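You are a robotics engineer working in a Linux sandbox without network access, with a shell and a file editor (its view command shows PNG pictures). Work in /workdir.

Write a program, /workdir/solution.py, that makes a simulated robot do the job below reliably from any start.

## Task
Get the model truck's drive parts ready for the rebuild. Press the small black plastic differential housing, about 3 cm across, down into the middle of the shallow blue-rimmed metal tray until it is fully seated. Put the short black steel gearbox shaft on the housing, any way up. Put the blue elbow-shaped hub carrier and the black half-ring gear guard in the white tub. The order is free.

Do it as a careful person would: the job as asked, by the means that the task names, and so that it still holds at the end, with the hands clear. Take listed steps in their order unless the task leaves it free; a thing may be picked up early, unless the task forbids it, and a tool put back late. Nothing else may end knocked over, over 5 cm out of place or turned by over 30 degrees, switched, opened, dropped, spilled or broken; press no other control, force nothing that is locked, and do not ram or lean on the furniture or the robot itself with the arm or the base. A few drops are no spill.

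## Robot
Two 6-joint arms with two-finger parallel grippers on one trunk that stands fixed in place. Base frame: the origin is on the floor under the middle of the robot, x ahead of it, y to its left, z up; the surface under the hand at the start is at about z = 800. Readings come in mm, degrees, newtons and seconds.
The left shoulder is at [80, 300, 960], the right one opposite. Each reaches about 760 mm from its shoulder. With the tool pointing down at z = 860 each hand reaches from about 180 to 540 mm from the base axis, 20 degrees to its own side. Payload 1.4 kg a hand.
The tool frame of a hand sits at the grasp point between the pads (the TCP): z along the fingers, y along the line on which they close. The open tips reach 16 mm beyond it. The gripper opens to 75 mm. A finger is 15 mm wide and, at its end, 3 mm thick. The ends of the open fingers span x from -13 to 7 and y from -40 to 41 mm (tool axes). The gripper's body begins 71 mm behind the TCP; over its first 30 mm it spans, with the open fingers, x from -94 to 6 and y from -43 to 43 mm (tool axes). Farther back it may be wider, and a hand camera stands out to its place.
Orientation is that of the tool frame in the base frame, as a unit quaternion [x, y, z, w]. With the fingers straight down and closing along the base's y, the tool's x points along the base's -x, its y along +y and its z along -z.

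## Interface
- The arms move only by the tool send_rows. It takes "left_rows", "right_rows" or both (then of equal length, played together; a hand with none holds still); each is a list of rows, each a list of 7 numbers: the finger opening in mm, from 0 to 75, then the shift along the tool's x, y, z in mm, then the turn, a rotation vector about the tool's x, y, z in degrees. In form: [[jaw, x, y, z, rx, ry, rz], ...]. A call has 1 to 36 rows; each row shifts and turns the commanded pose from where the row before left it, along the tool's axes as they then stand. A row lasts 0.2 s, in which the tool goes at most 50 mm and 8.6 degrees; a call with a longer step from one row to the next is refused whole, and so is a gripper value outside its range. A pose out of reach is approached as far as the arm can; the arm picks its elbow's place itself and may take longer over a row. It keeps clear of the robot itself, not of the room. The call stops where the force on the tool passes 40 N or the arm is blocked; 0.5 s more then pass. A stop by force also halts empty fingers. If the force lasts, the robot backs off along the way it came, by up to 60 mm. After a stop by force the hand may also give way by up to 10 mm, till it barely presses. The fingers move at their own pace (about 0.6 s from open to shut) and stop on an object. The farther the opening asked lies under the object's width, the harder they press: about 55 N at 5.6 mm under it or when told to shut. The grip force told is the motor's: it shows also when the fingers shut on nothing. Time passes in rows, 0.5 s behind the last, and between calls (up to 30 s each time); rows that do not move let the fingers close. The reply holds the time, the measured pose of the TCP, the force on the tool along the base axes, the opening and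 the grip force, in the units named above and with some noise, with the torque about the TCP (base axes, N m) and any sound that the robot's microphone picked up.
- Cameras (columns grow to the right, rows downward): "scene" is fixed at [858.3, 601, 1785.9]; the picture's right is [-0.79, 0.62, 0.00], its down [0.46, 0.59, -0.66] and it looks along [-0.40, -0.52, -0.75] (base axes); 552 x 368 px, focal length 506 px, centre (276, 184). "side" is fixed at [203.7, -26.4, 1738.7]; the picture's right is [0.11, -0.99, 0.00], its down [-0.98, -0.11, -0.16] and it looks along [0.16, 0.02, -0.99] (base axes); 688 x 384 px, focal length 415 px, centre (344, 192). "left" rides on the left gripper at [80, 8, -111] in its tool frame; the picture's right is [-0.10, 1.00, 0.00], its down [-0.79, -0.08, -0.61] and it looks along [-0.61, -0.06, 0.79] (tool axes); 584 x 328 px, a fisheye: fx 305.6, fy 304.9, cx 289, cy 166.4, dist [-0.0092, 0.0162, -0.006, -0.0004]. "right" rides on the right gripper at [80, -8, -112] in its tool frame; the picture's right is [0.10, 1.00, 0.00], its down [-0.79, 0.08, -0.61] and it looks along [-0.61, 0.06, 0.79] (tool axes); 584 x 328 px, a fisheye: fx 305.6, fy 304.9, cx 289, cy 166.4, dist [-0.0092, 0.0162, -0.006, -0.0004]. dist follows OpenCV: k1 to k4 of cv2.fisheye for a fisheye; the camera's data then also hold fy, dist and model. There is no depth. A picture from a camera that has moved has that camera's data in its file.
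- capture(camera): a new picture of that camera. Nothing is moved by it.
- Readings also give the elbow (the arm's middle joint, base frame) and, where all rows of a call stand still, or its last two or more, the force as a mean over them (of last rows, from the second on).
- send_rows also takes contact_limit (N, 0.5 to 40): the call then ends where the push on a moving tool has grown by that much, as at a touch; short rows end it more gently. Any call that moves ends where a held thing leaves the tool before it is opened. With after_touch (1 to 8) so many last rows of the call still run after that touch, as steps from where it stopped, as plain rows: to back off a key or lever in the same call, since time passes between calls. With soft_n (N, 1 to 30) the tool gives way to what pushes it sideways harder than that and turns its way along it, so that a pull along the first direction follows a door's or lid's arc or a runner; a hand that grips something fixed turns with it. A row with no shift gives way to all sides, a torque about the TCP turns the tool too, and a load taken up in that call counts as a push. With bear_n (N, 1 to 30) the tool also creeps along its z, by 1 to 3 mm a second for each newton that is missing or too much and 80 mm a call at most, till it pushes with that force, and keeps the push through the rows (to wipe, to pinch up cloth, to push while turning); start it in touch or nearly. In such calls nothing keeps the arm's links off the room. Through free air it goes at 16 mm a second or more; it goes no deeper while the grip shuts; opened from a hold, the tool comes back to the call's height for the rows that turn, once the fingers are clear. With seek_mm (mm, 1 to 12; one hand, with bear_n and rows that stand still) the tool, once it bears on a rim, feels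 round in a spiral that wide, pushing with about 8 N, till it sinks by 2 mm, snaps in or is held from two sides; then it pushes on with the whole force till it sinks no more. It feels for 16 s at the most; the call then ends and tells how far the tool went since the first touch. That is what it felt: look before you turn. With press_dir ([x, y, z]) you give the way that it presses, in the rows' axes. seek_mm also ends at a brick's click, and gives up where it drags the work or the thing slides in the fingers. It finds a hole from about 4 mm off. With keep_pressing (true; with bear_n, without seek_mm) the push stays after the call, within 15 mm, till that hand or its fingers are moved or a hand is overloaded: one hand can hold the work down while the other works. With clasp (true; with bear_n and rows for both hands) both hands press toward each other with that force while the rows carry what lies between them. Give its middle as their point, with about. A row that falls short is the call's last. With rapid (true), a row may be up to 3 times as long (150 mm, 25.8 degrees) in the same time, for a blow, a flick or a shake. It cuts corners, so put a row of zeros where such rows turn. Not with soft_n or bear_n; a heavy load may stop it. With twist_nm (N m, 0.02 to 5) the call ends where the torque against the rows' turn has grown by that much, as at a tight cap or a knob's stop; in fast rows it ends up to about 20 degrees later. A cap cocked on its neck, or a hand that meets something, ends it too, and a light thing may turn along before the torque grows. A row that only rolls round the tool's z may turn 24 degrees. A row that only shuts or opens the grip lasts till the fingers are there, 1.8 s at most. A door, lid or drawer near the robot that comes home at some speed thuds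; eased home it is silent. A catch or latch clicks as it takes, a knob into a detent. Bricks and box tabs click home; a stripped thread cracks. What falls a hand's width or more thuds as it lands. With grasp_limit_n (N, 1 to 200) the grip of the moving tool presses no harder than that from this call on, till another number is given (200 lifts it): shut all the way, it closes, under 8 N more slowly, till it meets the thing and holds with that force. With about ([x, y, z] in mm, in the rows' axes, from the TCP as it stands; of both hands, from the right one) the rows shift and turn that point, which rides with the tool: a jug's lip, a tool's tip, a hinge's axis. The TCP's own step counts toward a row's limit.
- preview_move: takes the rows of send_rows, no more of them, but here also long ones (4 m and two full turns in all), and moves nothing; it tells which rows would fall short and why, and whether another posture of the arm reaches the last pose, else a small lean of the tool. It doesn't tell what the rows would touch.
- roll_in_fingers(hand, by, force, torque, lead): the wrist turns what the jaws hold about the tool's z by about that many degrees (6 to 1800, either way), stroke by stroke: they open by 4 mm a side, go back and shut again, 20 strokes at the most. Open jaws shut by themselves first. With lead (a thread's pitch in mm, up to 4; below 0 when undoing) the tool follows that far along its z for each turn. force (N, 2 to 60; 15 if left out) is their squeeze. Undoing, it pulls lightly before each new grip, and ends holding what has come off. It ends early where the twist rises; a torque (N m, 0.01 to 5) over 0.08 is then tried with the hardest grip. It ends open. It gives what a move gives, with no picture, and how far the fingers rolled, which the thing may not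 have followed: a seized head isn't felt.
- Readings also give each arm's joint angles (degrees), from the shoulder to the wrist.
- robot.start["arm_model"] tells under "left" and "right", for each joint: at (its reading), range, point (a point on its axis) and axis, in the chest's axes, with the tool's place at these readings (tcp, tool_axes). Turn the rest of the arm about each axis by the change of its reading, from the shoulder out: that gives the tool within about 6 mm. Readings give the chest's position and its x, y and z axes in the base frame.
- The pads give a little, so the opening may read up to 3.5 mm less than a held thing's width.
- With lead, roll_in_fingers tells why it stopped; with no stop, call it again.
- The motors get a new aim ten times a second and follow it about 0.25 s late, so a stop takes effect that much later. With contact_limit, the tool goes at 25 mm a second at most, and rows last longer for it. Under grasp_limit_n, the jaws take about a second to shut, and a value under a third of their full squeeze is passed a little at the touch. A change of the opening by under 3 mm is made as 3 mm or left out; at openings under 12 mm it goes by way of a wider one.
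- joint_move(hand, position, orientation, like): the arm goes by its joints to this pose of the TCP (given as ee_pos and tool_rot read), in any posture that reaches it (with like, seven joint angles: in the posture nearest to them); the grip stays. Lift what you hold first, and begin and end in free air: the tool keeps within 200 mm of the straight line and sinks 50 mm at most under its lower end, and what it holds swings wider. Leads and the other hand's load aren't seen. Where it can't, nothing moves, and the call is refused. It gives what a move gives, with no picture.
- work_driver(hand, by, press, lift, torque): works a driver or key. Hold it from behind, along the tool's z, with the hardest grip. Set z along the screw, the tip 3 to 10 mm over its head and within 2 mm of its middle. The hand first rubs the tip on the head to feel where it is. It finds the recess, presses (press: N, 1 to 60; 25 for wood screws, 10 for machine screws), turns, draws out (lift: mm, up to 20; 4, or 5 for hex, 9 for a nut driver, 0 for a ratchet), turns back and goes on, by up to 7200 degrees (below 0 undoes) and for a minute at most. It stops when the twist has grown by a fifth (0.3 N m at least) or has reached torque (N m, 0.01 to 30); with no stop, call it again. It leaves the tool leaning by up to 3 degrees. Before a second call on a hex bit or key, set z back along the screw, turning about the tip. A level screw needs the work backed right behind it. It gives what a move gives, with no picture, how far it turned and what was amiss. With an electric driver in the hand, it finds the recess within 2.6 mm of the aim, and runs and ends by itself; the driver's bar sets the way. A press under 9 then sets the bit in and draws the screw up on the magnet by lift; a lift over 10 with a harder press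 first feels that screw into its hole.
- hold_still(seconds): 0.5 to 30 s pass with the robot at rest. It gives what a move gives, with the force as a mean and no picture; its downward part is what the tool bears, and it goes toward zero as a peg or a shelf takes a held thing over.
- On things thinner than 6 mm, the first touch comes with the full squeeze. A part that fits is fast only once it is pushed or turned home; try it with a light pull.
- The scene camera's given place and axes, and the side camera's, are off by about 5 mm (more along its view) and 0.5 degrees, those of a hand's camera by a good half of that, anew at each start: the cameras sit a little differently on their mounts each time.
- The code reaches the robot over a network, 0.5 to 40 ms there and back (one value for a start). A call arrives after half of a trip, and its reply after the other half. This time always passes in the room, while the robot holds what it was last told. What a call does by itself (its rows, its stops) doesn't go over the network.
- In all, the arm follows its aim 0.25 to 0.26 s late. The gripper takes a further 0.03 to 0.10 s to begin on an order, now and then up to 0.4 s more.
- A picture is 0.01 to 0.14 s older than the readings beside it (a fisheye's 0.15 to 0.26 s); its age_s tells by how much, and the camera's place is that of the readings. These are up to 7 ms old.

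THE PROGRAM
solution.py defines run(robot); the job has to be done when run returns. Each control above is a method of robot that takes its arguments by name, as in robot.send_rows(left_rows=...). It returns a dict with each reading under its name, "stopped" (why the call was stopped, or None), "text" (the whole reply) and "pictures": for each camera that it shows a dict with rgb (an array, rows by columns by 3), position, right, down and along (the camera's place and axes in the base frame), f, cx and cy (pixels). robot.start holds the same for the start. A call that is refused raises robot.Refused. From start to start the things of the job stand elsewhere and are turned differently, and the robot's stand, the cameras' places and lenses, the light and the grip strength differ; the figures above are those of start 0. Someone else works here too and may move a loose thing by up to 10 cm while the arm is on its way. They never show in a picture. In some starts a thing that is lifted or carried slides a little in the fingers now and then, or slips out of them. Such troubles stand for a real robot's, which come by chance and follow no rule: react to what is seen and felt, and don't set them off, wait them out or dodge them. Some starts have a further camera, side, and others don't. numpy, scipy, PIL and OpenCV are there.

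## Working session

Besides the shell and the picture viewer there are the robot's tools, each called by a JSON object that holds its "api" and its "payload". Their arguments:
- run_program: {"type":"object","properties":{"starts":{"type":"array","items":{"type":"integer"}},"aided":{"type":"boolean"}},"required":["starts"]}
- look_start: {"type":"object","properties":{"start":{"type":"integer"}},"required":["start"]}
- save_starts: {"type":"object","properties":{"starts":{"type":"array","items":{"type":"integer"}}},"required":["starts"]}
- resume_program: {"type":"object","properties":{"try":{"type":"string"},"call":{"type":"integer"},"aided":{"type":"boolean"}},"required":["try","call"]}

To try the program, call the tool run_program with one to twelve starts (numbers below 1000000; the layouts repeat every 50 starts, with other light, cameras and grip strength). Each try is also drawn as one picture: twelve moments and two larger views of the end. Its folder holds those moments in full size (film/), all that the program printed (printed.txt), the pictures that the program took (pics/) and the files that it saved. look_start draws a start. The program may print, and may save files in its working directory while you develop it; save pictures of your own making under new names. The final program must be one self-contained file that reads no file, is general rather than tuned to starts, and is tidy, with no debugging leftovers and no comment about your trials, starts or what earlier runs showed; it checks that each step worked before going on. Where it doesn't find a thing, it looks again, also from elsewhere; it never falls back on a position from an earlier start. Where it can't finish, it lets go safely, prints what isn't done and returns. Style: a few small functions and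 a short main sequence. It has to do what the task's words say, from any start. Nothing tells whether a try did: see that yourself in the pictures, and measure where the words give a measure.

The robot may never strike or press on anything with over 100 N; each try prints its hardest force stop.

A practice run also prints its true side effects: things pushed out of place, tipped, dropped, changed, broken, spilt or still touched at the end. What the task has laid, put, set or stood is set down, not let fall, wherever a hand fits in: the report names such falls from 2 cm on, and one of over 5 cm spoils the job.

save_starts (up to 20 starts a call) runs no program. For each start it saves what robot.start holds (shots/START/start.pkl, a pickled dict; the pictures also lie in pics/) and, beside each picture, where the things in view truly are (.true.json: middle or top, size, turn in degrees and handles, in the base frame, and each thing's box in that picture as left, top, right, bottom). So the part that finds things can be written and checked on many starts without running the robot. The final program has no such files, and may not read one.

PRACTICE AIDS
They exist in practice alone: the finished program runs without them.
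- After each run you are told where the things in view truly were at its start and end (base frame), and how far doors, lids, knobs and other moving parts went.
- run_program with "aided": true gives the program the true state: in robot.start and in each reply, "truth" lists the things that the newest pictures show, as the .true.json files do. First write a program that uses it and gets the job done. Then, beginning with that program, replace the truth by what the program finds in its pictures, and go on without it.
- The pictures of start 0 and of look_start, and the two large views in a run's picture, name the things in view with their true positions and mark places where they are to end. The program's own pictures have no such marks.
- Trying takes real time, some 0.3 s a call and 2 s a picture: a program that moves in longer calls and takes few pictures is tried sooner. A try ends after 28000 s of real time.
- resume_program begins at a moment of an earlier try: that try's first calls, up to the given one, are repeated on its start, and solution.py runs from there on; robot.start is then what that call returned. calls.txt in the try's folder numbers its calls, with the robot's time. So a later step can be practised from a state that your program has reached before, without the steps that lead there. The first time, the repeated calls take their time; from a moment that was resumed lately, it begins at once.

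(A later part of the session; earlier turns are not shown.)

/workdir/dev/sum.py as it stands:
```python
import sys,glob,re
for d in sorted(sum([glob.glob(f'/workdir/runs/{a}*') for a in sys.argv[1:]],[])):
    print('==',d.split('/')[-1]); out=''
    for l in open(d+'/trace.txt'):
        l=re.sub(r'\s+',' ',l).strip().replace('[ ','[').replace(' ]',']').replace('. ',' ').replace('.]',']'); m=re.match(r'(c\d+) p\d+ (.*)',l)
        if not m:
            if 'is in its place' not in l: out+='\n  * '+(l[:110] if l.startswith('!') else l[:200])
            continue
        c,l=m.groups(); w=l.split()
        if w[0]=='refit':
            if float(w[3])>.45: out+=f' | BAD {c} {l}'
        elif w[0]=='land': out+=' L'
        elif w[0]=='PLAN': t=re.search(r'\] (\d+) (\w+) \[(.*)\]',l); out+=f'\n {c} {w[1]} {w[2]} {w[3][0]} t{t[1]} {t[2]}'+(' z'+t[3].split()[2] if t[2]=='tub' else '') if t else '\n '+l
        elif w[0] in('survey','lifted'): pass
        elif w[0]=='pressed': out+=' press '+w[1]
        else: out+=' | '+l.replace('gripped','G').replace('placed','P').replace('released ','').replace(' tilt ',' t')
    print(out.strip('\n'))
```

{"api": "run_program", "payload": {"starts": [15,16,17,18,19,20,21,22,23,28], "aided": true}}

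```text
start 15: the program ran to its end; ended at 399 s after 192 calls; force stops 0; side effects: none; picture: runs/036_start15/film.png
truly, at the start (base frame, mm): differential housing middle [449.0, 62.0, 806.0], turned 168.0 degrees; blue parts tray top [564.0, 121.0, 802.0], turned -84.0 degrees; gearbox shaft middle [299.0, -130.0, 805.0], turned -145.0 degrees; blue hub carrier middle [302.0, -67.0, 808.0], turned 169.0 degrees; screw tub middle [505.0, -82.0, 834.0], turned -53.0 degrees; gear guard middle [471.0, 196.0, 810.0], turned 111.0 degrees; swollen battery pack middle [525.0, -250.0, 815.0], turned -85.0 degrees; wire offcut middle [530.0, 315.0, 804.0], turned -90.0 degrees; 8 mm socket screw middle [515.0, 374.0, 804.0], turned -90.0 degrees; wire offcut middle [570.0, 296.0, 804.0], turned -90.0 degrees; front right wheel hub middle [517.0, 459.0, 854.0], turned to 0.0 degrees (shut 0.0, open 360.0); outer pack socket middle [576.0, 358.0, 806.0], turned -16.0 degrees; black battery lead middle [593.0, 436.0, 852.0]; red battery lead middle [599.0, 434.0, 853.0]; balance plug middle [558.0, 488.0, 847.0], turned -90.0 degrees; blue parts tray middle [567.0, 123.0, 806.0], turned -64.0 degrees
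truly, at the end (base frame, mm): differential housing middle [566.0, 122.0, 808.0], turned -127.0 degrees; blue parts tray top [564.0, 121.0, 802.0], turned -84.0 degrees; gearbox shaft middle [561.0, 121.0, 819.0], turned 73.0 degrees; blue hub carrier middle [497.0, -93.0, 816.0], turned -167.0 degrees; screw tub middle [505.0, -82.0, 834.0], turned -53.0 degrees; gear guard middle [505.0, -62.0, 813.0], turned 77.0 degrees; front right wheel hub middle [517.0, 459.0, 854.0], turned to 0.0 degrees (shut 0.0, open 360.0); 8 mm socket screw middle [515.0, 374.0, 804.0], turned -90.0 degrees; wire offcut middle [530.0, 315.0, 804.0], turned -90.0 degrees; swollen battery pack middle [525.0, -250.0, 815.0], turned -85.0 degrees; balance plug middle [558.0, 488.0, 847.0], turned -90.0 degrees; black battery lead middle [593.0, 436.0, 852.0]; outer pack socket middle [576.0, 358.0, 806.0], turned -16.0 degrees; red battery lead middle [599.0, 434.0, 853.0]; wire offcut middle [570.0, 296.0, 804.0], turned -90.0 degrees; black power lead middle [594.0, 534.0, 873.0]
truly, parts that move: front right wheel hub turns from 0 (shut) to 360 (open) degrees: 0 at the start, 0 to 0 on the way, 0 at the end; steering wheel turns from -35 (shut) to 35 (open) degrees: -0 at the start, -0 to -0 on the way, -0 at the end; transmitter power switch slides from 0 (shut) to 8 (open) mm: 0 at the start, 0 to 0 on the way, 0 at the end; throttle trigger slides from 0 (shut) to 12 (open) mm: -0 at the start, -0 to -0 on the way, -0 at the end; front outer door latch turns from 0 (shut) to 90 (open) degrees: 0 at the start, 0 to 0 on the way, 0 at the end

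start 16: the program ran to its end; ended at 386 s after 188 calls; force stops 0; side effects: none; picture: runs/036_start16/film.png
truly, at the start (base frame, mm): differential housing middle [308.0, 239.0, 806.0], turned 14.0 degrees; blue parts tray top [496.0, 80.0, 802.0], turned 59.0 degrees; gearbox shaft middle [426.0, 18.0, 805.0], turned -167.0 degrees; blue hub carrier middle [309.0, -32.0, 808.0], turned 5.0 degrees; screw tub middle [526.0, -45.0, 834.0], turned -99.0 degrees; gear guard middle [466.0, 179.0, 810.0], turned -147.0 degrees; swollen battery pack middle [525.0, -250.0, 815.0], turned -85.0 degrees; wire offcut middle [530.0, 315.0, 804.0], turned -90.0 degrees; wire offcut middle [570.0, 296.0, 804.0], turned -90.0 degrees; front right wheel hub middle [517.0, 459.0, 854.0], turned to 0.0 degrees (shut 0.0, open 360.0); outer pack socket middle [576.0, 358.0, 806.0], turned -16.0 degrees; black battery lead middle [593.0, 436.0, 852.0]; red battery lead middle [599.0, 434.0, 853.0]; blue parts tray middle [492.0, 80.0, 806.0], turned 79.0 degrees; open tin of tip tinner middle [645.0, -265.0, 805.0], turned -90.0 degrees; wide wedge shim middle [631.0, 393.0, 804.0], turned -90.0 degrees
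truly, at the end (base frame, mm): differential housing middle [496.0, 80.0, 808.0], turned 25.0 degrees; blue parts tray top [495.0, 80.0, 802.0], turned 59.0 degrees; gearbox shaft middle [499.0, 79.0, 819.0], turned -137.0 degrees; blue hub carrier middle [546.0, -58.0, 812.0], turned -100.0 degrees; screw tub middle [528.0, -46.0, 834.0], turned -100.0 degrees; gear guard middle [521.0, -30.0, 813.0], turned -153.0 degrees; front right wheel hub middle [517.0, 459.0, 854.0], turned to 0.0 degrees (shut 0.0, open 360.0); 8 mm socket screw middle [515.0, 374.0, 804.0], turned -90.0 degrees; wire offcut middle [530.0, 315.0, 804.0], turned -90.0 degrees; swollen battery pack middle [525.0, -250.0, 815.0], turned -85.0 degrees; black battery lead middle [593.0, 436.0, 852.0]; outer pack socket middle [576.0, 358.0, 806.0], turned -16.0 degrees; red battery lead middle [599.0, 434.0, 853.0]; wire offcut middle [570.0, 296.0, 804.0], turned -90.0 degrees; black power lead middle [594.0, 534.0, 873.0]; red power lead middle [599.0, 527.0, 877.0]
truly, parts that move: front right wheel hub turns from 0 (shut) to 360 (open) degrees: 0 at the start, 0 to 0 on the way, 0 at the end; steering wheel turns from -35 (shut) to 35 (open) degrees: -0 at the start, -0 to -0 on the way, -0 at the end; transmitter power switch slides from 0 (shut) to 8 (open) mm: 0 at the start, 0 to 0 on the way, 0 at the end; throttle trigger slides from 0 (shut) to 12 (open) mm: -0 at the start, -0 to -0 on the way, -0 at the end; front outer door latch turns from 0 (shut) to 90 (open) degrees: 0 at the start, 0 to 0 on the way, 0 at the end

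start 17: the program ran to its end; ended at 447 s after 217 calls; force stops 0; side effects: none; picture: runs/036_start17/film.png
truly, at the start (base frame, mm): differential housing middle [361.0, 111.0, 806.0], turned -178.0 degrees; blue parts tray top [551.0, -3.0, 802.0], turned -110.0 degrees; gearbox shaft middle [324.0, 5.0, 805.0], turned 52.0 degrees; blue hub carrier middle [266.0, -77.0, 808.0], turned 121.0 degrees; screw tub middle [540.0, -141.0, 834.0], turned 76.0 degrees; gear guard middle [531.0, 143.0, 810.0], turned -43.0 degrees; swollen battery pack middle [575.0, -300.0, 815.0], turned -85.0 degrees; wire offcut middle [580.0, 265.0, 804.0], turned -90.0 degrees; front right wheel hub middle [567.0, 409.0, 854.0], turned to 0.0 degrees (shut 0.0, open 360.0); outer pack socket middle [626.0, 308.0, 806.0], turned -16.0 degrees; wire offcut middle [620.0, 246.0, 804.0], turned -90.0 degrees; black battery lead middle [643.0, 386.0, 852.0]; red battery lead middle [649.0, 384.0, 853.0]; wire offcut middle [562.0, 511.0, 804.0], turned -90.0 degrees; slanted shim middle [675.0, 360.0, 804.0], turned -108.0 degrees; black power lead middle [644.0, 484.0, 873.0]
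truly, at the end (base frame, mm): differential housing middle [551.0, -4.0, 808.0], turned -152.0 degrees; blue parts tray top [550.0, -3.0, 802.0], turned -110.0 degrees; gearbox shaft middle [546.0, -4.0, 819.0], turned 50.0 degrees; blue hub carrier middle [517.0, -133.0, 817.0], turned 51.0 degrees; screw tub middle [537.0, -142.0, 834.0], turned 76.0 degrees; gear guard middle [552.0, -158.0, 813.0], turned -74.0 degrees; front right wheel hub middle [567.0, 409.0, 854.0], turned to 0.0 degrees (shut 0.0, open 360.0); swollen battery pack middle [575.0, -300.0, 815.0], turned -85.0 degrees; wire offcut middle [580.0, 265.0, 804.0], turned -90.0 degrees; black battery lead middle [643.0, 386.0, 852.0]; red battery lead middle [649.0, 384.0, 853.0]; black power lead middle [644.0, 484.0, 873.0]; outer pack socket middle [626.0, 308.0, 806.0], turned -16.0 degrees; red power lead middle [649.0, 477.0, 877.0]; front outer door latch middle [642.0, 497.0, 869.0], turned to 0.0 degrees (shut 0.0, open 90.0); wire offcut middle [620.0, 246.0, 804.0], turned -90.0 degrees
truly, parts that move: front right wheel hub turns from 0 (shut) to 360 (open) degrees: 0 at the start, 0 to 0 on the way, 0 at the end; steering wheel turns from -35 (shut) to 35 (open) degrees: -0 at the start, -0 to -0 on the way, -0 at the end; transmitter power switch slides from 0 (shut) to 8 (open) mm: 0 at the start, 0 to 0 on the way, 0 at the end; front outer door latch turns from 0 (shut) to 90 (open) degrees: 0 at the start, 0 to 0 on the way, 0 at the end; outer battery door turns from 0 (shut) to 90 (open) degrees: 90 at the start, 90 to 90 on the way, 90 at the end; throttle trigger slides from 0 (shut) to 12 (open) mm: -0 at the start, -0 to -0 on the way, -0 at the end

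start 18: the program ran to its end; ended at 587 s after 275 calls; force stops 0; side effects: none; picture: runs/036_start18/film.png
truly, at the start (base frame, mm): differential housing middle [357.0, 112.0, 806.0], turned 117.0 degrees; blue parts tray top [597.0, -19.0, 802.0], turned -111.0 degrees; gearbox shaft middle [469.0, -135.0, 805.0], turned 38.0 degrees; blue hub carrier middle [414.0, -72.0, 808.0], turned 64.0 degrees; screw tub middle [596.0, -139.0, 834.0], turned -166.0 degrees; gear guard middle [676.0, 174.0, 810.0], turned -157.0 degrees; 8 mm socket screw middle [615.0, 324.0, 804.0], turned -90.0 degrees; swollen battery pack middle [625.0, -300.0, 815.0], turned -85.0 degrees; front right wheel hub middle [617.0, 409.0, 854.0], turned to 0.0 degrees (shut 0.0, open 360.0); wire offcut middle [630.0, 265.0, 804.0], turned -90.0 degrees; outer pack socket middle [676.0, 308.0, 806.0], turned -16.0 degrees; wire offcut middle [670.0, 246.0, 804.0], turned -90.0 degrees; black battery lead middle [693.0, 386.0, 852.0]; wire offcut middle [612.0, 511.0, 804.0], turned -90.0 degrees; red battery lead middle [699.0, 384.0, 853.0]; slanted shim middle [725.0, 360.0, 804.0], turned -108.0 degrees
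truly, at the end (base frame, mm): differential housing middle [603.0, -17.0, 808.0], turned 48.0 degrees; blue parts tray top [599.0, -19.0, 802.0], turned -110.0 degrees; gearbox shaft middle [604.0, -16.0, 820.0], turned -112.0 degrees; blue hub carrier middle [609.0, -134.0, 812.0], turned 18.0 degrees; screw tub middle [595.0, -139.0, 834.0], turned -173.0 degrees; gear guard middle [569.0, -133.0, 813.0], turned 97.0 degrees; front right wheel hub middle [617.0, 409.0, 854.0], turned to 0.0 degrees (shut 0.0, open 360.0); swollen battery pack middle [625.0, -300.0, 815.0], turned -85.0 degrees; wire offcut middle [630.0, 265.0, 804.0], turned -90.0 degrees; black battery lead middle [693.0, 386.0, 852.0]; outer pack socket middle [676.0, 308.0, 806.0], turned -16.0 degrees; red battery lead middle [699.0, 384.0, 853.0]; wire offcut middle [670.0, 246.0, 804.0], turned -90.0 degrees
truly, parts that move: front right wheel hub turns from 0 (shut) to 360 (open) degrees: 0 at the start, 0 to 0 on the way, 0 at the end; steering wheel turns from -35 (shut) to 35 (open) degrees: -0 at the start, -0 to -0 on the way, -0 at the end; transmitter power switch slides from 0 (shut) to 8 (open) mm: 0 at the start, 0 to 0 on the way, 0 at the end; throttle trigger slides from 0 (shut) to 12 (open) mm: -0 at the start, -0 to -0 on the way, -0 at the end; outer battery door turns from 0 (shut) to 90 (open) degrees: 90 at the start, 90 to 90 on the way, 90 at the end

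start 19: the program ran to its end; ended at 441 s after 215 calls; force stops 0; side effects: none; picture: runs/036_start19/film.png
truly, at the start (base frame, mm): differential housing middle [468.0, 155.0, 806.0], turned 41.0 degrees; blue parts tray top [582.0, -6.0, 802.0], turned 15.0 degrees; gearbox shaft middle [312.0, -87.0, 805.0], turned -33.0 degrees; blue hub carrier middle [427.0, -128.0, 808.0], turned -98.0 degrees; screw tub middle [560.0, -139.0, 834.0], turned -150.0 degrees; gear guard middle [608.0, 148.0, 810.0], turned -34.0 degrees; 8 mm socket screw middle [565.0, 324.0, 804.0], turned -90.0 degrees; swollen battery pack middle [575.0, -300.0, 815.0], turned -85.0 degrees; wire offcut middle [580.0, 265.0, 804.0], turned -90.0 degrees; outer pack socket middle [626.0, 308.0, 806.0], turned -16.0 degrees; wire offcut middle [620.0, 246.0, 804.0], turned -90.0 degrees; black battery lead middle [643.0, 386.0, 852.0]; red battery lead middle [649.0, 384.0, 853.0]; wire offcut middle [562.0, 511.0, 804.0], turned -90.0 degrees; slanted shim middle [675.0, 360.0, 804.0], turned -108.0 degrees; wide wedge shim middle [681.0, 343.0, 804.0], turned -90.0 degrees
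truly, at the end (base frame, mm): differential housing middle [589.0, -14.0, 808.0], turned -26.0 degrees; blue parts tray top [586.0, -12.0, 802.0], turned 17.0 degrees; gearbox shaft middle [591.0, -18.0, 819.0], turned 174.0 degrees; blue hub carrier middle [538.0, -132.0, 816.0], turned 167.0 degrees; screw tub middle [560.0, -139.0, 834.0], turned -150.0 degrees; gear guard middle [578.0, -152.0, 813.0], turned -78.0 degrees; swollen battery pack middle [575.0, -300.0, 815.0], turned -85.0 degrees; wire offcut middle [580.0, 265.0, 804.0], turned -90.0 degrees; black battery lead middle [643.0, 386.0, 852.0]; red battery lead middle [649.0, 384.0, 853.0]; black power lead middle [644.0, 484.0, 873.0]; red power lead middle [649.0, 477.0, 877.0]; outer pack socket middle [626.0, 308.0, 806.0], turned -16.0 degrees; front outer door latch middle [642.0, 497.0, 869.0], turned to 0.0 degrees (shut 0.0, open 90.0); outer battery door middle [616.0, 557.0, 818.0], turned to 90.0 degrees (shut 0.0, open 90.0); red power lead middle [657.0, 506.0, 884.0]
truly, parts that move: front right wheel hub turns from 0 (shut) to 360 (open) degrees: 0 at the start, 0 to 0 on the way, 0 at the end; steering wheel turns from -35 (shut) to 35 (open) degrees: -0 at the start, -0 to -0 on the way, -0 at the end; transmitter power switch slides from 0 (shut) to 8 (open) mm: 0 at the start, 0 to 0 on the way, 0 at the end; throttle trigger slides from 0 (shut) to 12 (open) mm: -0 at the start, -0 to -0 on the way, -0 at the end; front outer door latch turns from 0 (shut) to 90 (open) degrees: 0 at the start, 0 to 0 on the way, 0 at the end; outer battery door turns from 0 (shut) to 90 (open) degrees: 90 at the start, 90 to 90 on the way, 90 at the end

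start 20: the program ran to its end; ended at 396 s after 188 calls; force stops 0; side effects: none; picture: runs/036_start20/film.png
truly, at the start (base frame, mm): differential housing middle [429.0, 96.0, 806.0], turned 109.0 degrees; blue parts tray top [483.0, -17.0, 802.0], turned -32.0 degrees; gearbox shaft middle [378.0, -172.0, 805.0], turned -131.0 degrees; blue hub carrier middle [327.0, 50.0, 808.0], turned -99.0 degrees; screw tub middle [503.0, -153.0, 834.0], turned 88.0 degrees; gear guard middle [539.0, 90.0, 810.0], turned 57.0 degrees; swollen battery pack middle [525.0, -300.0, 815.0], turned -85.0 degrees; 8 mm socket screw middle [515.0, 324.0, 804.0], turned -90.0 degrees; wire offcut middle [530.0, 265.0, 804.0], turned -90.0 degrees; front right wheel hub middle [517.0, 409.0, 854.0], turned to 0.0 degrees (shut 0.0, open 360.0); outer pack socket middle [576.0, 308.0, 806.0], turned -16.0 degrees; wire offcut middle [570.0, 246.0, 804.0], turned -90.0 degrees; black battery lead middle [593.0, 386.0, 852.0]; red battery lead middle [599.0, 384.0, 853.0]; slanted shim middle [625.0, 360.0, 804.0], turned -108.0 degrees; wide wedge shim middle [631.0, 343.0, 804.0], turned -90.0 degrees
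truly, at the end (base frame, mm): differential housing middle [485.0, -13.0, 808.0], turned 104.0 degrees; blue parts tray top [483.0, -16.0, 802.0], turned -32.0 degrees; gearbox shaft middle [486.0, -10.0, 819.0], turned -53.0 degrees; blue hub carrier middle [484.0, -144.0, 812.0], turned -104.0 degrees; screw tub middle [506.0, -152.0, 834.0], turned 88.0 degrees; gear guard middle [524.0, -152.0, 813.0], turned 31.0 degrees; front right wheel hub middle [517.0, 409.0, 854.0], turned to 0.0 degrees (shut 0.0, open 360.0); swollen battery pack middle [525.0, -300.0, 815.0], turned -85.0 degrees; wire offcut middle [530.0, 265.0, 804.0], turned -90.0 degrees; black battery lead middle [593.0, 386.0, 852.0]; red battery lead middle [599.0, 384.0, 853.0]; black power lead middle [594.0, 484.0, 873.0]; red power lead middle [599.0, 477.0, 877.0]; outer pack socket middle [576.0, 308.0, 806.0], turned -16.0 degrees; red power lead middle [607.0, 506.0, 884.0]; wire offcut middle [570.0, 246.0, 804.0], turned -90.0 degrees
truly, parts that move: front right wheel hub turns from 0 (shut) to 360 (open) degrees: 0 at the start, 0 to 0 on the way, 0 at the end; steering wheel turns from -35 (shut) to 35 (open) degrees: -0 at the start, -0 to -0 on the way, -0 at the end; transmitter power switch slides from 0 (shut) to 8 (open) mm: 0 at the start, 0 to 0 on the way, 0 at the end; outer battery door turns from 0 (shut) to 90 (open) degrees: 90 at the start, 90 to 90 on the way, 90 at the end; throttle trigger slides from 0 (shut) to 12 (open) mm: -0 at the start, -0 to -0 on the way, -0 at the end

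start 21: the program ran to its end; ended at 419 s after 195 calls; force stops 0; side effects: none; picture: runs/036_start21/film.png
truly, at the start (base frame, mm): differential housing middle [457.0, 139.0, 806.0], turned -74.0 degrees; blue parts tray top [491.0, 13.0, 802.0], turned -16.0 degrees; gearbox shaft middle [376.0, -148.0, 805.0], turned 149.0 degrees; blue hub carrier middle [252.0, 81.0, 808.0], turned -158.0 degrees; screw tub middle [506.0, -87.0, 834.0], turned -88.0 degrees; gear guard middle [579.0, 215.0, 810.0], turned 143.0 degrees; swollen battery pack middle [525.0, -250.0, 815.0], turned -85.0 degrees; wire offcut middle [530.0, 315.0, 804.0], turned -90.0 degrees; 8 mm socket screw middle [515.0, 374.0, 804.0], turned -90.0 degrees; wire offcut middle [570.0, 296.0, 804.0], turned -90.0 degrees; front right wheel hub middle [517.0, 459.0, 854.0], turned to 0.0 degrees (shut 0.0, open 360.0); outer pack socket middle [576.0, 358.0, 806.0], turned -16.0 degrees; black battery lead middle [593.0, 436.0, 852.0]; red battery lead middle [599.0, 434.0, 853.0]; open tin of tip tinner middle [645.0, -265.0, 805.0], turned -90.0 degrees; wide wedge shim middle [631.0, 393.0, 804.0], turned -90.0 degrees
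truly, at the end (base frame, mm): differential housing middle [491.0, 13.0, 808.0], turned 129.0 degrees; blue parts tray top [489.0, 13.0, 802.0], turned -16.0 degrees; gearbox shaft middle [491.0, 19.0, 819.0], turned -30.0 degrees; blue hub carrier middle [503.0, -78.0, 814.0], turned 82.0 degrees; screw tub middle [510.0, -87.0, 834.0], turned -88.0 degrees; gear guard middle [531.0, -93.0, 813.0], turned 44.0 degrees; front right wheel hub middle [517.0, 459.0, 854.0], turned to 0.0 degrees (shut 0.0, open 360.0); wire offcut middle [530.0, 315.0, 804.0], turned -90.0 degrees; swollen battery pack middle [525.0, -250.0, 815.0], turned -85.0 degrees; black battery lead middle [593.0, 436.0, 852.0]; outer pack socket middle [576.0, 358.0, 806.0], turned -16.0 degrees; red battery lead middle [599.0, 434.0, 853.0]; wire offcut middle [570.0, 296.0, 804.0], turned -90.0 degrees; black power lead middle [594.0, 534.0, 873.0]; red power lead middle [599.0, 527.0, 877.0]; red power lead middle [607.0, 556.0, 884.0]
truly, parts that move: front right wheel hub turns from 0 (shut) to 360 (open) degrees: 0 at the start, 0 to 0 on the way, 0 at the end; steering wheel turns from -35 (shut) to 35 (open) degrees: -0 at the start, -0 to -0 on the way, -0 at the end; transmitter power switch slides from 0 (shut) to 8 (open) mm: 0 at the start, 0 to 0 on the way, 0 at the end; throttle trigger slides from 0 (shut) to 12 (open) mm: -0 at the start, -0 to -0 on the way, -0 at the end

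start 22: the program ran to its end; ended at 393 s after 183 calls; force stops 0; side effects: none; picture: runs/036_start22/film.png
truly, at the start (base frame, mm): differential housing middle [424.0, 262.0, 806.0], turned -71.0 degrees; blue parts tray top [563.0, 101.0, 802.0], turned 128.0 degrees; gearbox shaft middle [356.0, -91.0, 805.0], turned 94.0 degrees; blue hub carrier middle [308.0, 72.0, 808.0], turned 13.0 degrees; screw tub middle [517.0, -86.0, 834.0], turned 12.0 degrees; gear guard middle [628.0, 211.0, 810.0], turned 47.0 degrees; swollen battery pack middle [575.0, -250.0, 815.0], turned -85.0 degrees; wire offcut middle [580.0, 315.0, 804.0], turned -90.0 degrees; wire offcut middle [620.0, 296.0, 804.0], turned -90.0 degrees; front right wheel hub middle [567.0, 459.0, 854.0], turned to 0.0 degrees (shut 0.0, open 360.0); outer pack socket middle [626.0, 358.0, 806.0], turned -16.0 degrees; blue parts tray middle [562.0, 98.0, 806.0], turned 148.0 degrees; black battery lead middle [643.0, 436.0, 852.0]; red battery lead middle [649.0, 434.0, 853.0]; open tin of tip tinner middle [695.0, -265.0, 805.0], turned -90.0 degrees; slanted shim middle [675.0, 410.0, 804.0], turned -108.0 degrees
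truly, at the end (base frame, mm): differential housing middle [563.0, 104.0, 808.0], turned -102.0 degrees; blue parts tray top [564.0, 103.0, 802.0], turned 128.0 degrees; gearbox shaft middle [557.0, 102.0, 819.0], turned 85.0 degrees; blue hub carrier middle [527.0, -68.0, 820.0], turned -14.0 degrees; screw tub middle [517.0, -86.0, 834.0], turned 12.0 degrees; gear guard middle [520.0, -103.0, 813.0], turned -48.0 degrees; front right wheel hub middle [567.0, 459.0, 854.0], turned to 0.0 degrees (shut 0.0, open 360.0); 8 mm socket screw middle [565.0, 374.0, 804.0], turned -90.0 degrees; wire offcut middle [580.0, 315.0, 804.0], turned -90.0 degrees; swollen battery pack middle [575.0, -250.0, 815.0], turned -85.0 degrees; outer pack socket middle [626.0, 358.0, 806.0], turned -16.0 degrees; black battery lead middle [643.0, 436.0, 852.0]; wire offcut middle [620.0, 296.0, 804.0], turned -90.0 degrees; red battery lead middle [649.0, 434.0, 853.0]; black power lead middle [644.0, 534.0, 873.0]; red power lead middle [649.0, 527.0, 877.0]
truly, parts that move: front right wheel hub turns from 0 (shut) to 360 (open) degrees: 0 at the start, 0 to 0 on the way, 0 at the end; steering wheel turns from -35 (shut) to 35 (open) degrees: -0 at the start, -0 to -0 on the way, -0 at the end; transmitter power switch slides from 0 (shut) to 8 (open) mm: 0 at the start, 0 to 0 on the way, 0 at the end; throttle trigger slides from 0 (shut) to 12 (open) mm: -0 at the start, -0 to -0 on the way, -0 at the end; outer battery door turns from 0 (shut) to 90 (open) degrees: 90 at the start, 90 to 90 on the way, 90 at the end

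start 23: the program ran to its end; ended at 376 s after 175 calls; force stops 0; side effects: none; picture: runs/036_start23/film.png
truly, at the start (base frame, mm): differential housing middle [267.0, 35.0, 806.0], turned 21.0 degrees; blue parts tray top [540.0, -2.0, 802.0], turned -122.0 degrees; gearbox shaft middle [430.0, -85.0, 805.0], turned -33.0 degrees; blue hub carrier middle [265.0, -41.0, 808.0], turned 44.0 degrees; screw tub middle [479.0, -186.0, 834.0], turned -166.0 degrees; gear guard middle [508.0, 122.0, 810.0], turned 145.0 degrees; front right wheel hub middle [517.0, 359.0, 854.0], turned to 0.0 degrees (shut 0.0, open 360.0); 8 mm socket screw middle [515.0, 274.0, 804.0], turned -90.0 degrees; swollen battery pack middle [525.0, -350.0, 815.0], turned -85.0 degrees; wire offcut middle [530.0, 215.0, 804.0], turned -90.0 degrees; black battery lead middle [593.0, 336.0, 852.0]; outer pack socket middle [576.0, 258.0, 806.0], turned -16.0 degrees; red battery lead middle [599.0, 334.0, 853.0]; wire offcut middle [512.0, 461.0, 804.0], turned -90.0 degrees; wire offcut middle [570.0, 196.0, 804.0], turned -90.0 degrees; black power lead middle [594.0, 434.0, 873.0]
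truly, at the end (base frame, mm): differential housing middle [543.0, -2.0, 808.0], turned -150.0 degrees; blue parts tray top [541.0, -2.0, 802.0], turned -122.0 degrees; gearbox shaft middle [540.0, -1.0, 819.0], turned 48.0 degrees; blue hub carrier middle [472.0, -197.0, 814.0], turned 149.0 degrees; screw tub middle [480.0, -186.0, 834.0], turned -166.0 degrees; gear guard middle [498.0, -176.0, 813.0], turned 91.0 degrees; front right wheel hub middle [517.0, 359.0, 854.0], turned to 0.0 degrees (shut 0.0, open 360.0); swollen battery pack middle [525.0, -350.0, 815.0], turned -85.0 degrees; 8 mm socket screw middle [515.0, 274.0, 804.0], turned -90.0 degrees; black power lead middle [594.0, 434.0, 873.0]; red power lead middle [599.0, 427.0, 877.0]; black battery lead middle [593.0, 336.0, 852.0]; outer battery door middle [566.0, 507.0, 818.0], turned to 90.0 degrees (shut 0.0, open 90.0); red battery lead middle [599.0, 334.0, 853.0]; red power lead middle [607.0, 456.0, 884.0]; blue motor lead middle [596.0, 497.0, 877.0]
truly, parts that move: front right wheel hub turns from 0 (shut) to 360 (open) degrees: 0 at the start, 0 to 0 on the way, 0 at the end; steering wheel turns from -35 (shut) to 35 (open) degrees: -0 at the start, -0 to -0 on the way, -0 at the end; transmitter power switch slides from 0 (shut) to 8 (open) mm: 0 at the start, 0 to 0 on the way, 0 at the end; outer battery door turns from 0 (shut) to 90 (open) degrees: 90 at the start, 90 to 90 on the way, 90 at the end; throttle trigger slides from 0 (shut) to 12 (open) mm: -0 at the start, -0 to -0 on the way, -0 at the end; front outer door latch turns from 0 (shut) to 90 (open) degrees: 0 at the start, 0 to 0 on the way, 0 at the end

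start 28: the program ran to its end; ended at 498 s after 248 calls; force stops 1, the hardest at 40 N; side effects: none; picture: runs/036_start28/film.png
truly, at the start (base frame, mm): differential housing middle [424.0, 107.0, 806.0], turned 17.0 degrees; blue parts tray top [568.0, 12.0, 802.0], turned 117.0 degrees; gearbox shaft middle [372.0, -133.0, 805.0], turned 47.0 degrees; blue hub carrier middle [452.0, -68.0, 808.0], turned -15.0 degrees; screw tub middle [596.0, -184.0, 834.0], turned 111.0 degrees; gear guard middle [670.0, 33.0, 810.0], turned -45.0 degrees; front right wheel hub middle [617.0, 359.0, 854.0], turned to 0.0 degrees (shut 0.0, open 360.0); swollen battery pack middle [625.0, -350.0, 815.0], turned -85.0 degrees; wire offcut middle [630.0, 215.0, 804.0], turned -90.0 degrees; balance plug middle [658.0, 388.0, 847.0], turned -90.0 degrees; outer pack socket middle [676.0, 258.0, 806.0], turned -16.0 degrees; black battery lead middle [693.0, 336.0, 852.0]; wire offcut middle [670.0, 196.0, 804.0], turned -90.0 degrees; red battery lead middle [699.0, 334.0, 853.0]; black power lead middle [694.0, 434.0, 873.0]; red power lead middle [699.0, 427.0, 877.0]
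truly, at the end (base frame, mm): differential housing middle [579.0, 18.0, 808.0], turned 78.0 degrees; blue parts tray top [577.0, 16.0, 802.0], turned 117.0 degrees; gearbox shaft middle [580.0, 18.0, 820.0], turned -79.0 degrees; blue hub carrier middle [612.0, -173.0, 812.0], turned 37.0 degrees; screw tub middle [596.0, -184.0, 834.0], turned 111.0 degrees; gear guard middle [670.0, 33.0, 810.0], turned -45.0 degrees; front right wheel hub middle [617.0, 359.0, 854.0], turned to 0.0 degrees (shut 0.0, open 360.0); swollen battery pack middle [625.0, -350.0, 815.0], turned -85.0 degrees; 8 mm socket screw middle [615.0, 274.0, 804.0], turned -90.0 degrees; balance plug middle [658.0, 388.0, 847.0], turned -90.0 degrees; wire offcut middle [630.0, 215.0, 804.0], turned -90.0 degrees; black power lead middle [694.0, 434.0, 873.0]; front outer door latch middle [692.0, 447.0, 869.0], turned to 0.0 degrees (shut 0.0, open 90.0); outer battery door middle [666.0, 507.0, 818.0], turned to 90.0 degrees (shut 0.0, open 90.0); red power lead middle [699.0, 427.0, 877.0]; black battery lead middle [693.0, 336.0, 852.0]
truly, parts that move: front right wheel hub turns from 0 (shut) to 360 (open) degrees: 0 at the start, 0 to 0 on the way, 0 at the end; front outer door latch turns from 0 (shut) to 90 (open) degrees: 0 at the start, 0 to 0 on the way, 0 at the end; steering wheel turns from -35 (shut) to 35 (open) degrees: -0 at the start, -0 to -0 on the way, -0 at the end; outer battery door turns from 0 (shut) to 90 (open) degrees: 90 at the start, 90 to 90 on the way, 90 at the end; throttle trigger slides from 0 (shut) to 12 (open) mm: -0 at the start, -0 to -0 on the way, -0 at the end; transmitter power switch slides from 0 (shut) to 8 (open) mm: 0 at the start, 0 to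 0 on the way, 0 at the end
```

```bash
cd /workdir && python dev/sum.py 036
```

```text
== 036_start15
 c50 guard 2.6 l t27 tub z6 L | G b91 3.4 [-0.5 -2.1] [2.4 -0.8 0.2 -1.7] t1
 c61 guard 2.2 l t27 tub z6 L | P b25 3.4 [1.2 1.2 -1.7 -2.2] t2 | guard rel [-16 12 4 130] t0.0 | in tub guard 2277.9155
 c77 carrier 4.2 r t0 tub z12 L | G b93 25.7 [-1.6 -0.6] [-1.5 -3.3 0.2 -5.2] t0
 c87 carrier 4.6 r t0 tub z12 L | P b44 25.7 [-2 -2.9 3.2 -4.1] t0 | carrier rel [4 -13 0 -114] t18.0 | in tub carrier 1354.1703
 c103 housing 1.6 l t20 tray L | G b79 14.0 [1.1 0] [2 1.3 -1 2] t2
 c116 housing 1.3 l t20 tray L | P b44 14.0 [3.3 0.3 1.2 1.5] t1 press 13 | housing rel [-0.8 2.1 2 -88] t0.0
 c137 shaft 13.3 r t0 None L | G b106 8.6 [-0 0.1] [-0.4 1.3 -0.5 -0.2] t0
 c150 shaft 13.2 r t0 None L | P b74 8.6 [-2.6 -1.9 0.1 -0.2] t1 | shaft rel [201.4 114.6 -2 127] t0.0
 c157 shaft 10.0 l t20 housing L | G b83 8.6 [0.6 0.3] [1.8 2.2 -0.8 0.6] t0
 c172 shaft 9.5 l t20 housing L | P b48 8.6 [2.6 0.7 3.2 0.8] t0 | shaft rel [5.1 -0.5 10 -177] t5.0 | glint 0.50
  * calls 192 pics 65 t 398.8 real 677
== 036_start16
 c50 guard 1.9 l t27 tub z6 | BAD c56 refit guard s 1.35 err [32.4 64.8 -0.9 3.2] tilt 0
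  * the guard is not where it was | search guard 0.10 [429.5 114.5 800 566.9] err [-1.5 0.5 0 -1.1] t0
 c61 guard 2.2 r t20 tub z6 L | G b34 5.6 [-0.8 -2.1] [1.3 -0.8 -0.5 5.5] t1
 c73 guard 1.6 r t20 tub z6 L | P b48 5.6 [0.4 -0.9 0.2 6.3] t1 | guard rel [-15.7 -9.6 4 -52] t0.0 | in tub guard 1241.3738
 c89 carrier 5.1 r t34 tub z12 L | G b112 25.1 [-0.4 -0.4] [1.8 -1.3 0.1 1.7] t0
 c100 carrier 4.2 r t34 tub z12 L | P b54 25.1 [2.5 -0.7 2.8 1.8] t1 | carrier rel [8.7 19.8 4 0] t0.0 | in tub carrier 1642.3325
 c116 housing 2.3 l t10 tray L | G b123 14.9 [0.5 -0.2] [1.9 1.3 -1.6 0.1] t5
 c129 housing 1.8 l t10 tray L L L | P b50 14.9 [2 0.1 -0.2 0.2] t4 press 18 | housing rel [0.5 -0.9 2 -79] t0.0
 c154 shaft 9.3 l t20 housing L | G b76 8.4 [-1.2 -1.1] [0.9 0.5 -0.6 0.6] t0
 c168 shaft 11.4 l t20 housing L L | P b65 8.4 [1.5 -0.3 1 0.3] t0 | shaft rel [3.2 -0.7 11 -179] t4.0 | glint 0.66
  * calls 188 pics 64 t 386.0 real 667
== 036_start17
 c50 guard 4.7 l t10 None L | G b45 5.9 [-0.5 -4.7] [3.7 -0.3 0.2 1.2] t1
 c62 guard 4.2 l t10 None L | P b63 5.9 [3.9 0.1 -1.1 1.1] t1 | guard rel [125.5 149.8 0 -135] t0.0
 c68 guard 1.0 r t20 tub z6 L | G b65 5.5 [-0.6 -1.6] [1 -0.9 -0.9 6.5] t2
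 c79 guard 0.7 r t20 tub z6 L | P b48 5.5 [0.8 -0 1.8 6.6] t1 | guard rel [-9.2 -16.7 4 -156] t0.0 | in tub guard 1710.0557
 c96 carrier 5.9 r t10 tub z12 L | G b110 25.6 [-0.8 -1] [-1.5 -2.7 0.1 -2] t0
 c107 carrier 5.5 r t10 tub z12 L L L L L | P b35 25.6 [-1.1 -0.8 4.7 -1.9] t8 | carrier rel [3.9 21.6 4 -25] t20.0 | in tub carrier 417.75513
 c127 housing 2.6 l t27 tray L | G b116 14.1 [0.9 -0.1] [2.3 0.2 -0.6 1.7] t1
 c140 housing 1.9 l t27 tray L L | P b37 13.9 [2.3 0.7 0.7 0.9] t3 press 10 | housing rel [0.6 1.3 2 -87] t0.0
 c163 shaft 15.3 l t0 None L | G b73 8.4 [-0.2 -0] [1.7 0.8 0.3 0.1] t0
 c177 shaft 15.0 l t0 None L | P b67 8.4 [0.4 1.8 0.7 -0] t1 | shaft rel [169.5 28 -2 93] t0.0
 c183 shaft 11.7 l t27 housing L | G b85 8.4 [0 0.1] [0.9 2.3 0.5 0.8] t0
 c196 shaft 10.8 l t27 housing L L | P b42 8.4 [3 1.2 2.8 -0.3] t1 | shaft rel [4.8 0.7 11 -175] t5.0 | glint 0.50
  * calls 217 pics 68 t 447.2 real 772
== 036_start18
 | search guard 0.21 [668.1 170.8 800 204.1] err [-7.9 -3.2 -0 1.1] t0
 c50 guard 7.2 l t40 None L | G b39 5.1 [0.6 -3.2] [-1.2 2 0.2 16.4] t1
 c62 guard 5.7 l t40 None L L L L L | P b103 5.1 [-0.8 0.9 -4.3 16.1] t2 | guard rel [152.2 -203.9 0 -38] t0.0
 c72 guard 1.4 r t20 tub z6 L | G b69 2.9 [1.1 -1.2] [2.7 -2 -0.4 -2.2] t0
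 c83 guard 1.1 r t20 tub z6 L | P b39 3.5 [3.3 1.7 0.3 -2.4] t12 | guard rel [25.1 -9.1 4 -90] t0.0 | in tub guard 4.5832 | search guard 0.35 None | search guard 0.35 None | search guard 0.35 None | search guard 0.35 None | search guard 0.35 None | search guard 0.35 None
 c160 carrier 3.3 r t27 tub z6 L | G b98 30.7 [-0.3 -1.2] [0 -1.7 1.2 2.2] t0
 c170 carrier 2.9 r t27 tub z12 L | P b44 30.4 [0.9 1.4 4 2.2] t1 | carrier rel [-14.5 -3.3 4 -169] t0.0 | in tub carrier 813.1736
 c186 housing 3.5 r t34 tray L | G b83 13.4 [4.1 2.5] [3 -0.7 -2.9 3.2] t8
 c200 housing 3.4 r t34 tray L | P b33 13.1 [5.9 1.7 -0.8 0.8] t13 press 8 | housing rel [-3.2 3.1 2 113] t0.0
 c221 shaft 17.7 r t10 None L | G b72 8.6 [-0.8 -0.3] [2.2 1.7 0.5 1.5] t0
 c235 shaft 17.4 r t10 None L | P b75 8.6 [-1.2 -0.6 -1 1.1] t1 | shaft rel [-221.4 8.1 -2 133] t0.0
 c242 shaft 13.9 r t34 housing L | G b76 8.6 [0.9 0.7] [-0.5 0.2 -0.3 0.3] t2
 c256 shaft 11.3 r t34 housing L | P b24 8.6 [-0.9 1.1 3.3 0.2] t1 | shaft rel [1.1 0.2 13 -177] t0.0 | glint 0.56
  * calls 275 pics 96 t 586.7 real 938
== 036_start19
 c50 guard 5.5 l t27 None L L | G b36 5.1 [1.2 1.1] [4.6 -2 0.8 12.5] t2
 c63 guard 4.6 l t27 None L | P b94 5.1 [2.6 -1.2 -2.5 13.1] t2 | guard rel [76.3 -221.9 0 118] t0.0
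 c69 guard 1.0 r t20 tub z6 L | G b79 5.4 [0.1 -1.7] [2 0.1 -1 6.9] t2
 c80 guard 0.7 r t20 tub z6 L | P b39 5.4 [0.2 1.2 2.1 6.7] t2 | guard rel [-7.4 19.3 4 73] t0.0 | in tub guard 1872.8362
 c97 carrier 4.9 r t10 tub z12 L | G b78 30.1 [-1.2 -2.2] [1.3 -0.3 0.7 1.3] t0
 c108 carrier 5.1 r t10 tub z12 L L L L | P b24 30.1 [-0 -0 -1.1 2.2] t16 | carrier rel [15.6 -17.1 0 -43] t20.0 | in tub carrier 364.64102
 c127 housing 5.1 l t40 tray L | G b109 13.4 [3.7 2.8] [4.2 0.6 -0.6 0.5] t7
 c140 housing 2.6 l t40 tray L | P b37 13.1 [4.3 0.2 -3.1 -4.3] t15 press 8 | housing rel [2.3 -2.8 2 -87] t0.0
 c161 shaft 17.5 r t10 None L | G b99 8.6 [-0.9 0.4] [0 -0.6 -1 -0.1] t0
 c174 shaft 17.4 r t10 None L | P b68 8.6 [-0.3 -0.7 -0.2 -0.1] t1 | shaft rel [-65.1 -198.3 -2 -80] t0.0
 c180 shaft 14.2 l t45 housing | BAD c188 refit shaft s 0.47 err [1.1 1.7 0.6 0.7] tilt 0 | BAD c190 refit shaft s 0.48 err [0.5 1.2 1 0.7] tilt 0 L | G b71 8.6 [0.2 1.5] [-0.5 -0.5 -1 0.6] t0
 c194 shaft 9.9 l t45 housing L L | P b34 8.6 [0 -1 3.1 -0] t1 | shaft rel [4.5 -0.2 10 -177] t5.0 | glint 0.70
  * calls 215 pics 68 t 440.6 real 761
== 036_start20
 c50 guard 4.1 r t40 tub z6 | BAD c55 refit guard s 1.32 err [52.4 -14.7 -1.5 -0.9] tilt 0
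  * the guard is not where it was | search guard 0.10 [488 104.4 800 422.5] err [-0 -0.6 0 1.5] t0
 c60 guard 3.0 r t34 tub z6 L L | G b46 5.3 [2.4 0.9] [5.1 -2.4 -0.1 6] t2
 c72 guard 1.8 r t34 tub z6 L | P b85 2.4 [3.6 -1.8 -6.3 -11.1] t4 | guard rel [0.6 -18 4 -57] t0.0 | in tub guard 2226.4446
 c88 carrier 3.2 r t10 tub z12 L | G b64 25.7 [-0.4 -2.3] [2.3 1.7 -0.2 -1] t0
 c99 carrier 3.8 r t10 tub z12 L | P b58 25.2 [1.9 0.1 1.1 3.6] t1 | carrier rel [7.2 22.3 4 168] t0.0 | in tub carrier 348.82727
 c115 housing 1.5 r t20 tray L | G b42 14.9 [3.4 0.3] [3.8 -1.2 -0.2 2.8] t1
 c130 housing 1.8 r t20 tray L | P b55 13.2 [5.3 -0.5 -5.1 1.8] t13 press 15 | housing rel [0.1 3.6 2 91] t0.0
 c151 shaft 9.7 r t20 housing L | G b108 8.4 [-0.2 0.8] [0.4 0.6 -0.3 -0.7] t0
 c165 shaft 8.2 r t20 housing L L L L | P b49 8.9 [0.3 -1.6 1.8 0.3] t1 | shaft rel [3.2 -0.1 11 -174] t4.0 | glint 0.64
  * calls 188 pics 64 t 396.0 real 674
== 036_start21
 c50 guard 3.1 l t34 tub z6 L | G b45 5.6 [-1.7 -2.6] [-0.5 -2 0.1 7.3] t1
 c62 guard 2.3 l t34 tub z6 L | P b39 4.9 [0.9 -0.3 -3.1 4.3] t6 | guard rel [3.7 19.9 4 127] t0.0 | in tub guard 3484.642
 c78 carrier 4.7 r t10 tub z12 L | G b72 25.5 [0.1 -0.6] [-3.6 -2 -0.2 -0.8] t0
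 c88 carrier 4.5 r t10 tub z12 L L | P b46 25.2 [-1 0.7 0.4 1.7] t2 | carrier rel [-9.2 -6.7 4 170] t4.0 | in tub carrier 866.2052
 c105 housing 1.8 l t20 tray L | G b74 14.3 [0 -0.9] [1 -0.4 -1.2 1.1] t0
 c118 housing 1.4 l t20 tray L | P b44 14.0 [2.1 0.8 -1.1 1.5] t3 press 15 | housing rel [1.9 0.6 2 100] t0.0
 c140 shaft 12.9 r t10 None L | G b98 8.4 [-0.5 -0.6] [0.9 -1.8 -0.9 0.3] t1
 c153 shaft 12.8 r t10 None L | P b69 8.4 [1.7 -0.1 -0.9 0.9] t1 | shaft rel [-23.6 107.3 -2 -68] t0.0
 c159 shaft 9.6 l t10 housing L | G b70 8.8 [1.1 -0.7] [0.8 -0.8 -0.7 0] t0
 c173 shaft 11.5 l t10 housing L L | P b32 8.4 [0.3 1.1 0.1 0.4] t1 | shaft rel [6 -0.1 10 -176] t6.0 | glint 0.56
  * calls 195 pics 65 t 419.1 real 710
== 036_start22
 c50 guard 3.2 l t34 tub z6 | BAD c56 refit guard s 1.30 err [81.6 26.6 -1.1 1.3] tilt 0
  * the guard is not where it was | search guard 0.14 [541.8 184.4 800 50.8] err [-2.2 0.4 -0 1.8] t0
 c61 guard 3.4 l t34 tub z6 L | G b61 6.0 [0.3 -2.5] [2.1 -0.4 0 1.1] t1
 c71 guard 2.5 l t34 tub z6 L | P b33 5.7 [3 0.8 -4.6 3.9] t7 | guard rel [-0.6 -17.3 4 -61] t0.0 | in tub guard 2672.88
 c87 carrier 4.8 r t27 tub z12 L | G b82 25.0 [0.6 0.3] [-1 -1.4 -0.1 2.9] t0
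 c97 carrier 4.2 r t27 tub z12 L L L | P b51 24.2 [-1.2 -1.1 4.5 9.4] t7 | carrier rel [13.5 15.5 4 -26] t90.0 | in tub carrier 1319.3693
 c115 housing 2.3 l t27 tray L | G b100 14.0 [0.8 -0.5] [2 -2 -0.4 -0.1] t1
 c128 housing 1.8 l t27 tray L | P b37 14.0 [2.5 -0.3 0.9 0.4] t2 press 13 | housing rel [0 0 2 90] t0.0
 c149 shaft 12.2 l t20 housing L | G b46 8.6 [0.4 1.5] [0.2 1 -1.4 0.4] t0
 c164 shaft 7.9 l t20 housing L | P b28 8.6 [-0.8 0 3.1 0.2] t1 | shaft rel [6 -2.3 10 170] t7.0 | glint 0.55
  * calls 183 pics 64 t 392.7 real 662
== 036_start23
 c50 guard 3.8 r t34 tub z6 L | G b25 4.6 [-0.8 -3.3] [-1.9 -2.2 -0.7 2.3] t0
 c61 guard 2.0 r t34 tub z6 L | P b99 3.1 [0.6 -0.4 -3.9 -2.6] t9 | guard rel [-19.9 -5.3 4 -103] t0.0 | in tub guard 2316.206
 c77 carrier 2.8 r t0 tub z12 L | G b106 25.9 [-0.5 -1.6] [-0.2 -3.4 -0 -7.6] t0
 c88 carrier 3.0 r t0 tub z12 L | P b63 25.9 [-1.7 -2.4 3.6 -8.2] t1 | carrier rel [10.4 8.7 4 -45] t4.0 | in tub carrier 1074.4828
 c104 housing 5.2 r t27 tray L | G b79 14.4 [0.7 -1] [0.1 0.6 -4.4 0.6] t1
 c119 housing 2.7 r t27 tray L | P b33 14.2 [3.5 -0.6 -0.1 0.7] t2 press 12 | housing rel [-0.2 2.2 2 -69] t0.0
 c141 shaft 11.5 l t27 housing L | G b49 8.6 [-0.4 0.2] [2 0.8 0.8 1] t0
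 c155 shaft 10.5 l t27 housing L L | P b44 8.6 [1.6 -0.3 1.1 0.1] t1 | shaft rel [3.2 -0.9 11 -179] t4.0 | glint 0.60
  * calls 175 pics 60 t 375.5 real 632
== 036_start28
 | search guard 0.35 None
 c50 guard 9.1 r t45 tub z12 | BAD c55 refit guard s 0.65 err [1.3 0.7 2.2 -3.9] tilt 0
  * the guard is not where it was | search guard 0.08 [667.1 31.5 800 674.2] err [-2.9 -1.5 0 -0.8] t0
 c60 guard 12.6 r t45 tub z12 L L
  * ! 70 stopped in row 14 (right hand): the force on the tool passed its limit at 40 N (the readings are from aft
  * right arm: stopped in row 14 (right hand): the force on the tool passed its limit at 40 N (the readings are from after the stop); the commanded pose is now the measured one
 c71 guard inf l t0 tub z6
  * the guard cannot be brought to the tub
 c71 guard inf l t0 tub z6
  * the guard cannot be brought to the tub
 c71 carrier 2.9 r t20 tub z6 | BAD c76 refit carrier s 1.35 err [-33.1 -43.6 -1.4 -5.9] tilt 0
  * the carrier is not where it was | search carrier 0.07 [483 -25.9 800 347.6] err [-1 -0.9 -0 -1.4] t0
 c81 carrier 3.5 r t27 tub z6 L | G b68 30.7 [-1.1 -2.4] [0.9 0.3 1.5 1.1] t0
 c91 carrier 3.1 r t27 tub z6 L | P b50 30.7 [0.1 1 2.6 1] t0 | carrier rel [4.5 -18.9 4 -74] t0.0 | in tub carrier 864.7544
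 c107 housing 4.2 l t34 tray L | G b109 13.9 [3.2 2] [3.1 0.4 -1.3 1.4] t4
 c120 housing 4.2 l t34 tray L L L L L | P b35 13.3 [3.4 0.3 -3.1 0] t13 press 10 | housing rel [-4.1 -3.5 2 -107] t0.0
 c149 housing 6.6 r t34 tray L L | G b46 13.9 [3.1 1.4] [3.9 -1 2.8 1.3] t3
 c165 housing 2.0 r t34 tray L | P b46 12.8 [3.5 -0.3 -2.6 0] t14 press 8 | housing rel [-0.5 -3.1 2 -82] t0.0
 c186 shaft 16.1 r t0 None L | G b92 9.0 [-1.2 0.6] [0.7 0.5 -0.8 0.8] t2
 c200 shaft 16.0 r t0 None L | P b77 9.0 [-0.7 -0.2 -1.4 0.9] t1 | shaft rel [-182.8 83.4 -2 101] t0.0
 c207 shaft 12.9 r t34 housing L | G b76 8.7 [1.2 0.4] [0.6 -0.6 -0.4 0.1] t0
 c221 shaft 11.2 r t34 housing L L L L L | P b36 8.7 [-2.7 -1.5 2.8 -0] t1 | shaft rel [0.9 -1.3 13 -174] t0.0 | glint 0.66
 c247 guard inf l t0 tub z6
  * the guard cannot be brought to the tub
 c247 guard inf l t0 tub z6
  * the guard cannot be brought to the tub
 c247 guard inf l t0 tub z6
  * the guard cannot be brought to the tub
 c247 guard inf l t0 tub z6
  * the guard cannot be brought to the tub
  * The guard is NOT in its place.
  * calls 248 pics 79 t 497.6 real 823
```

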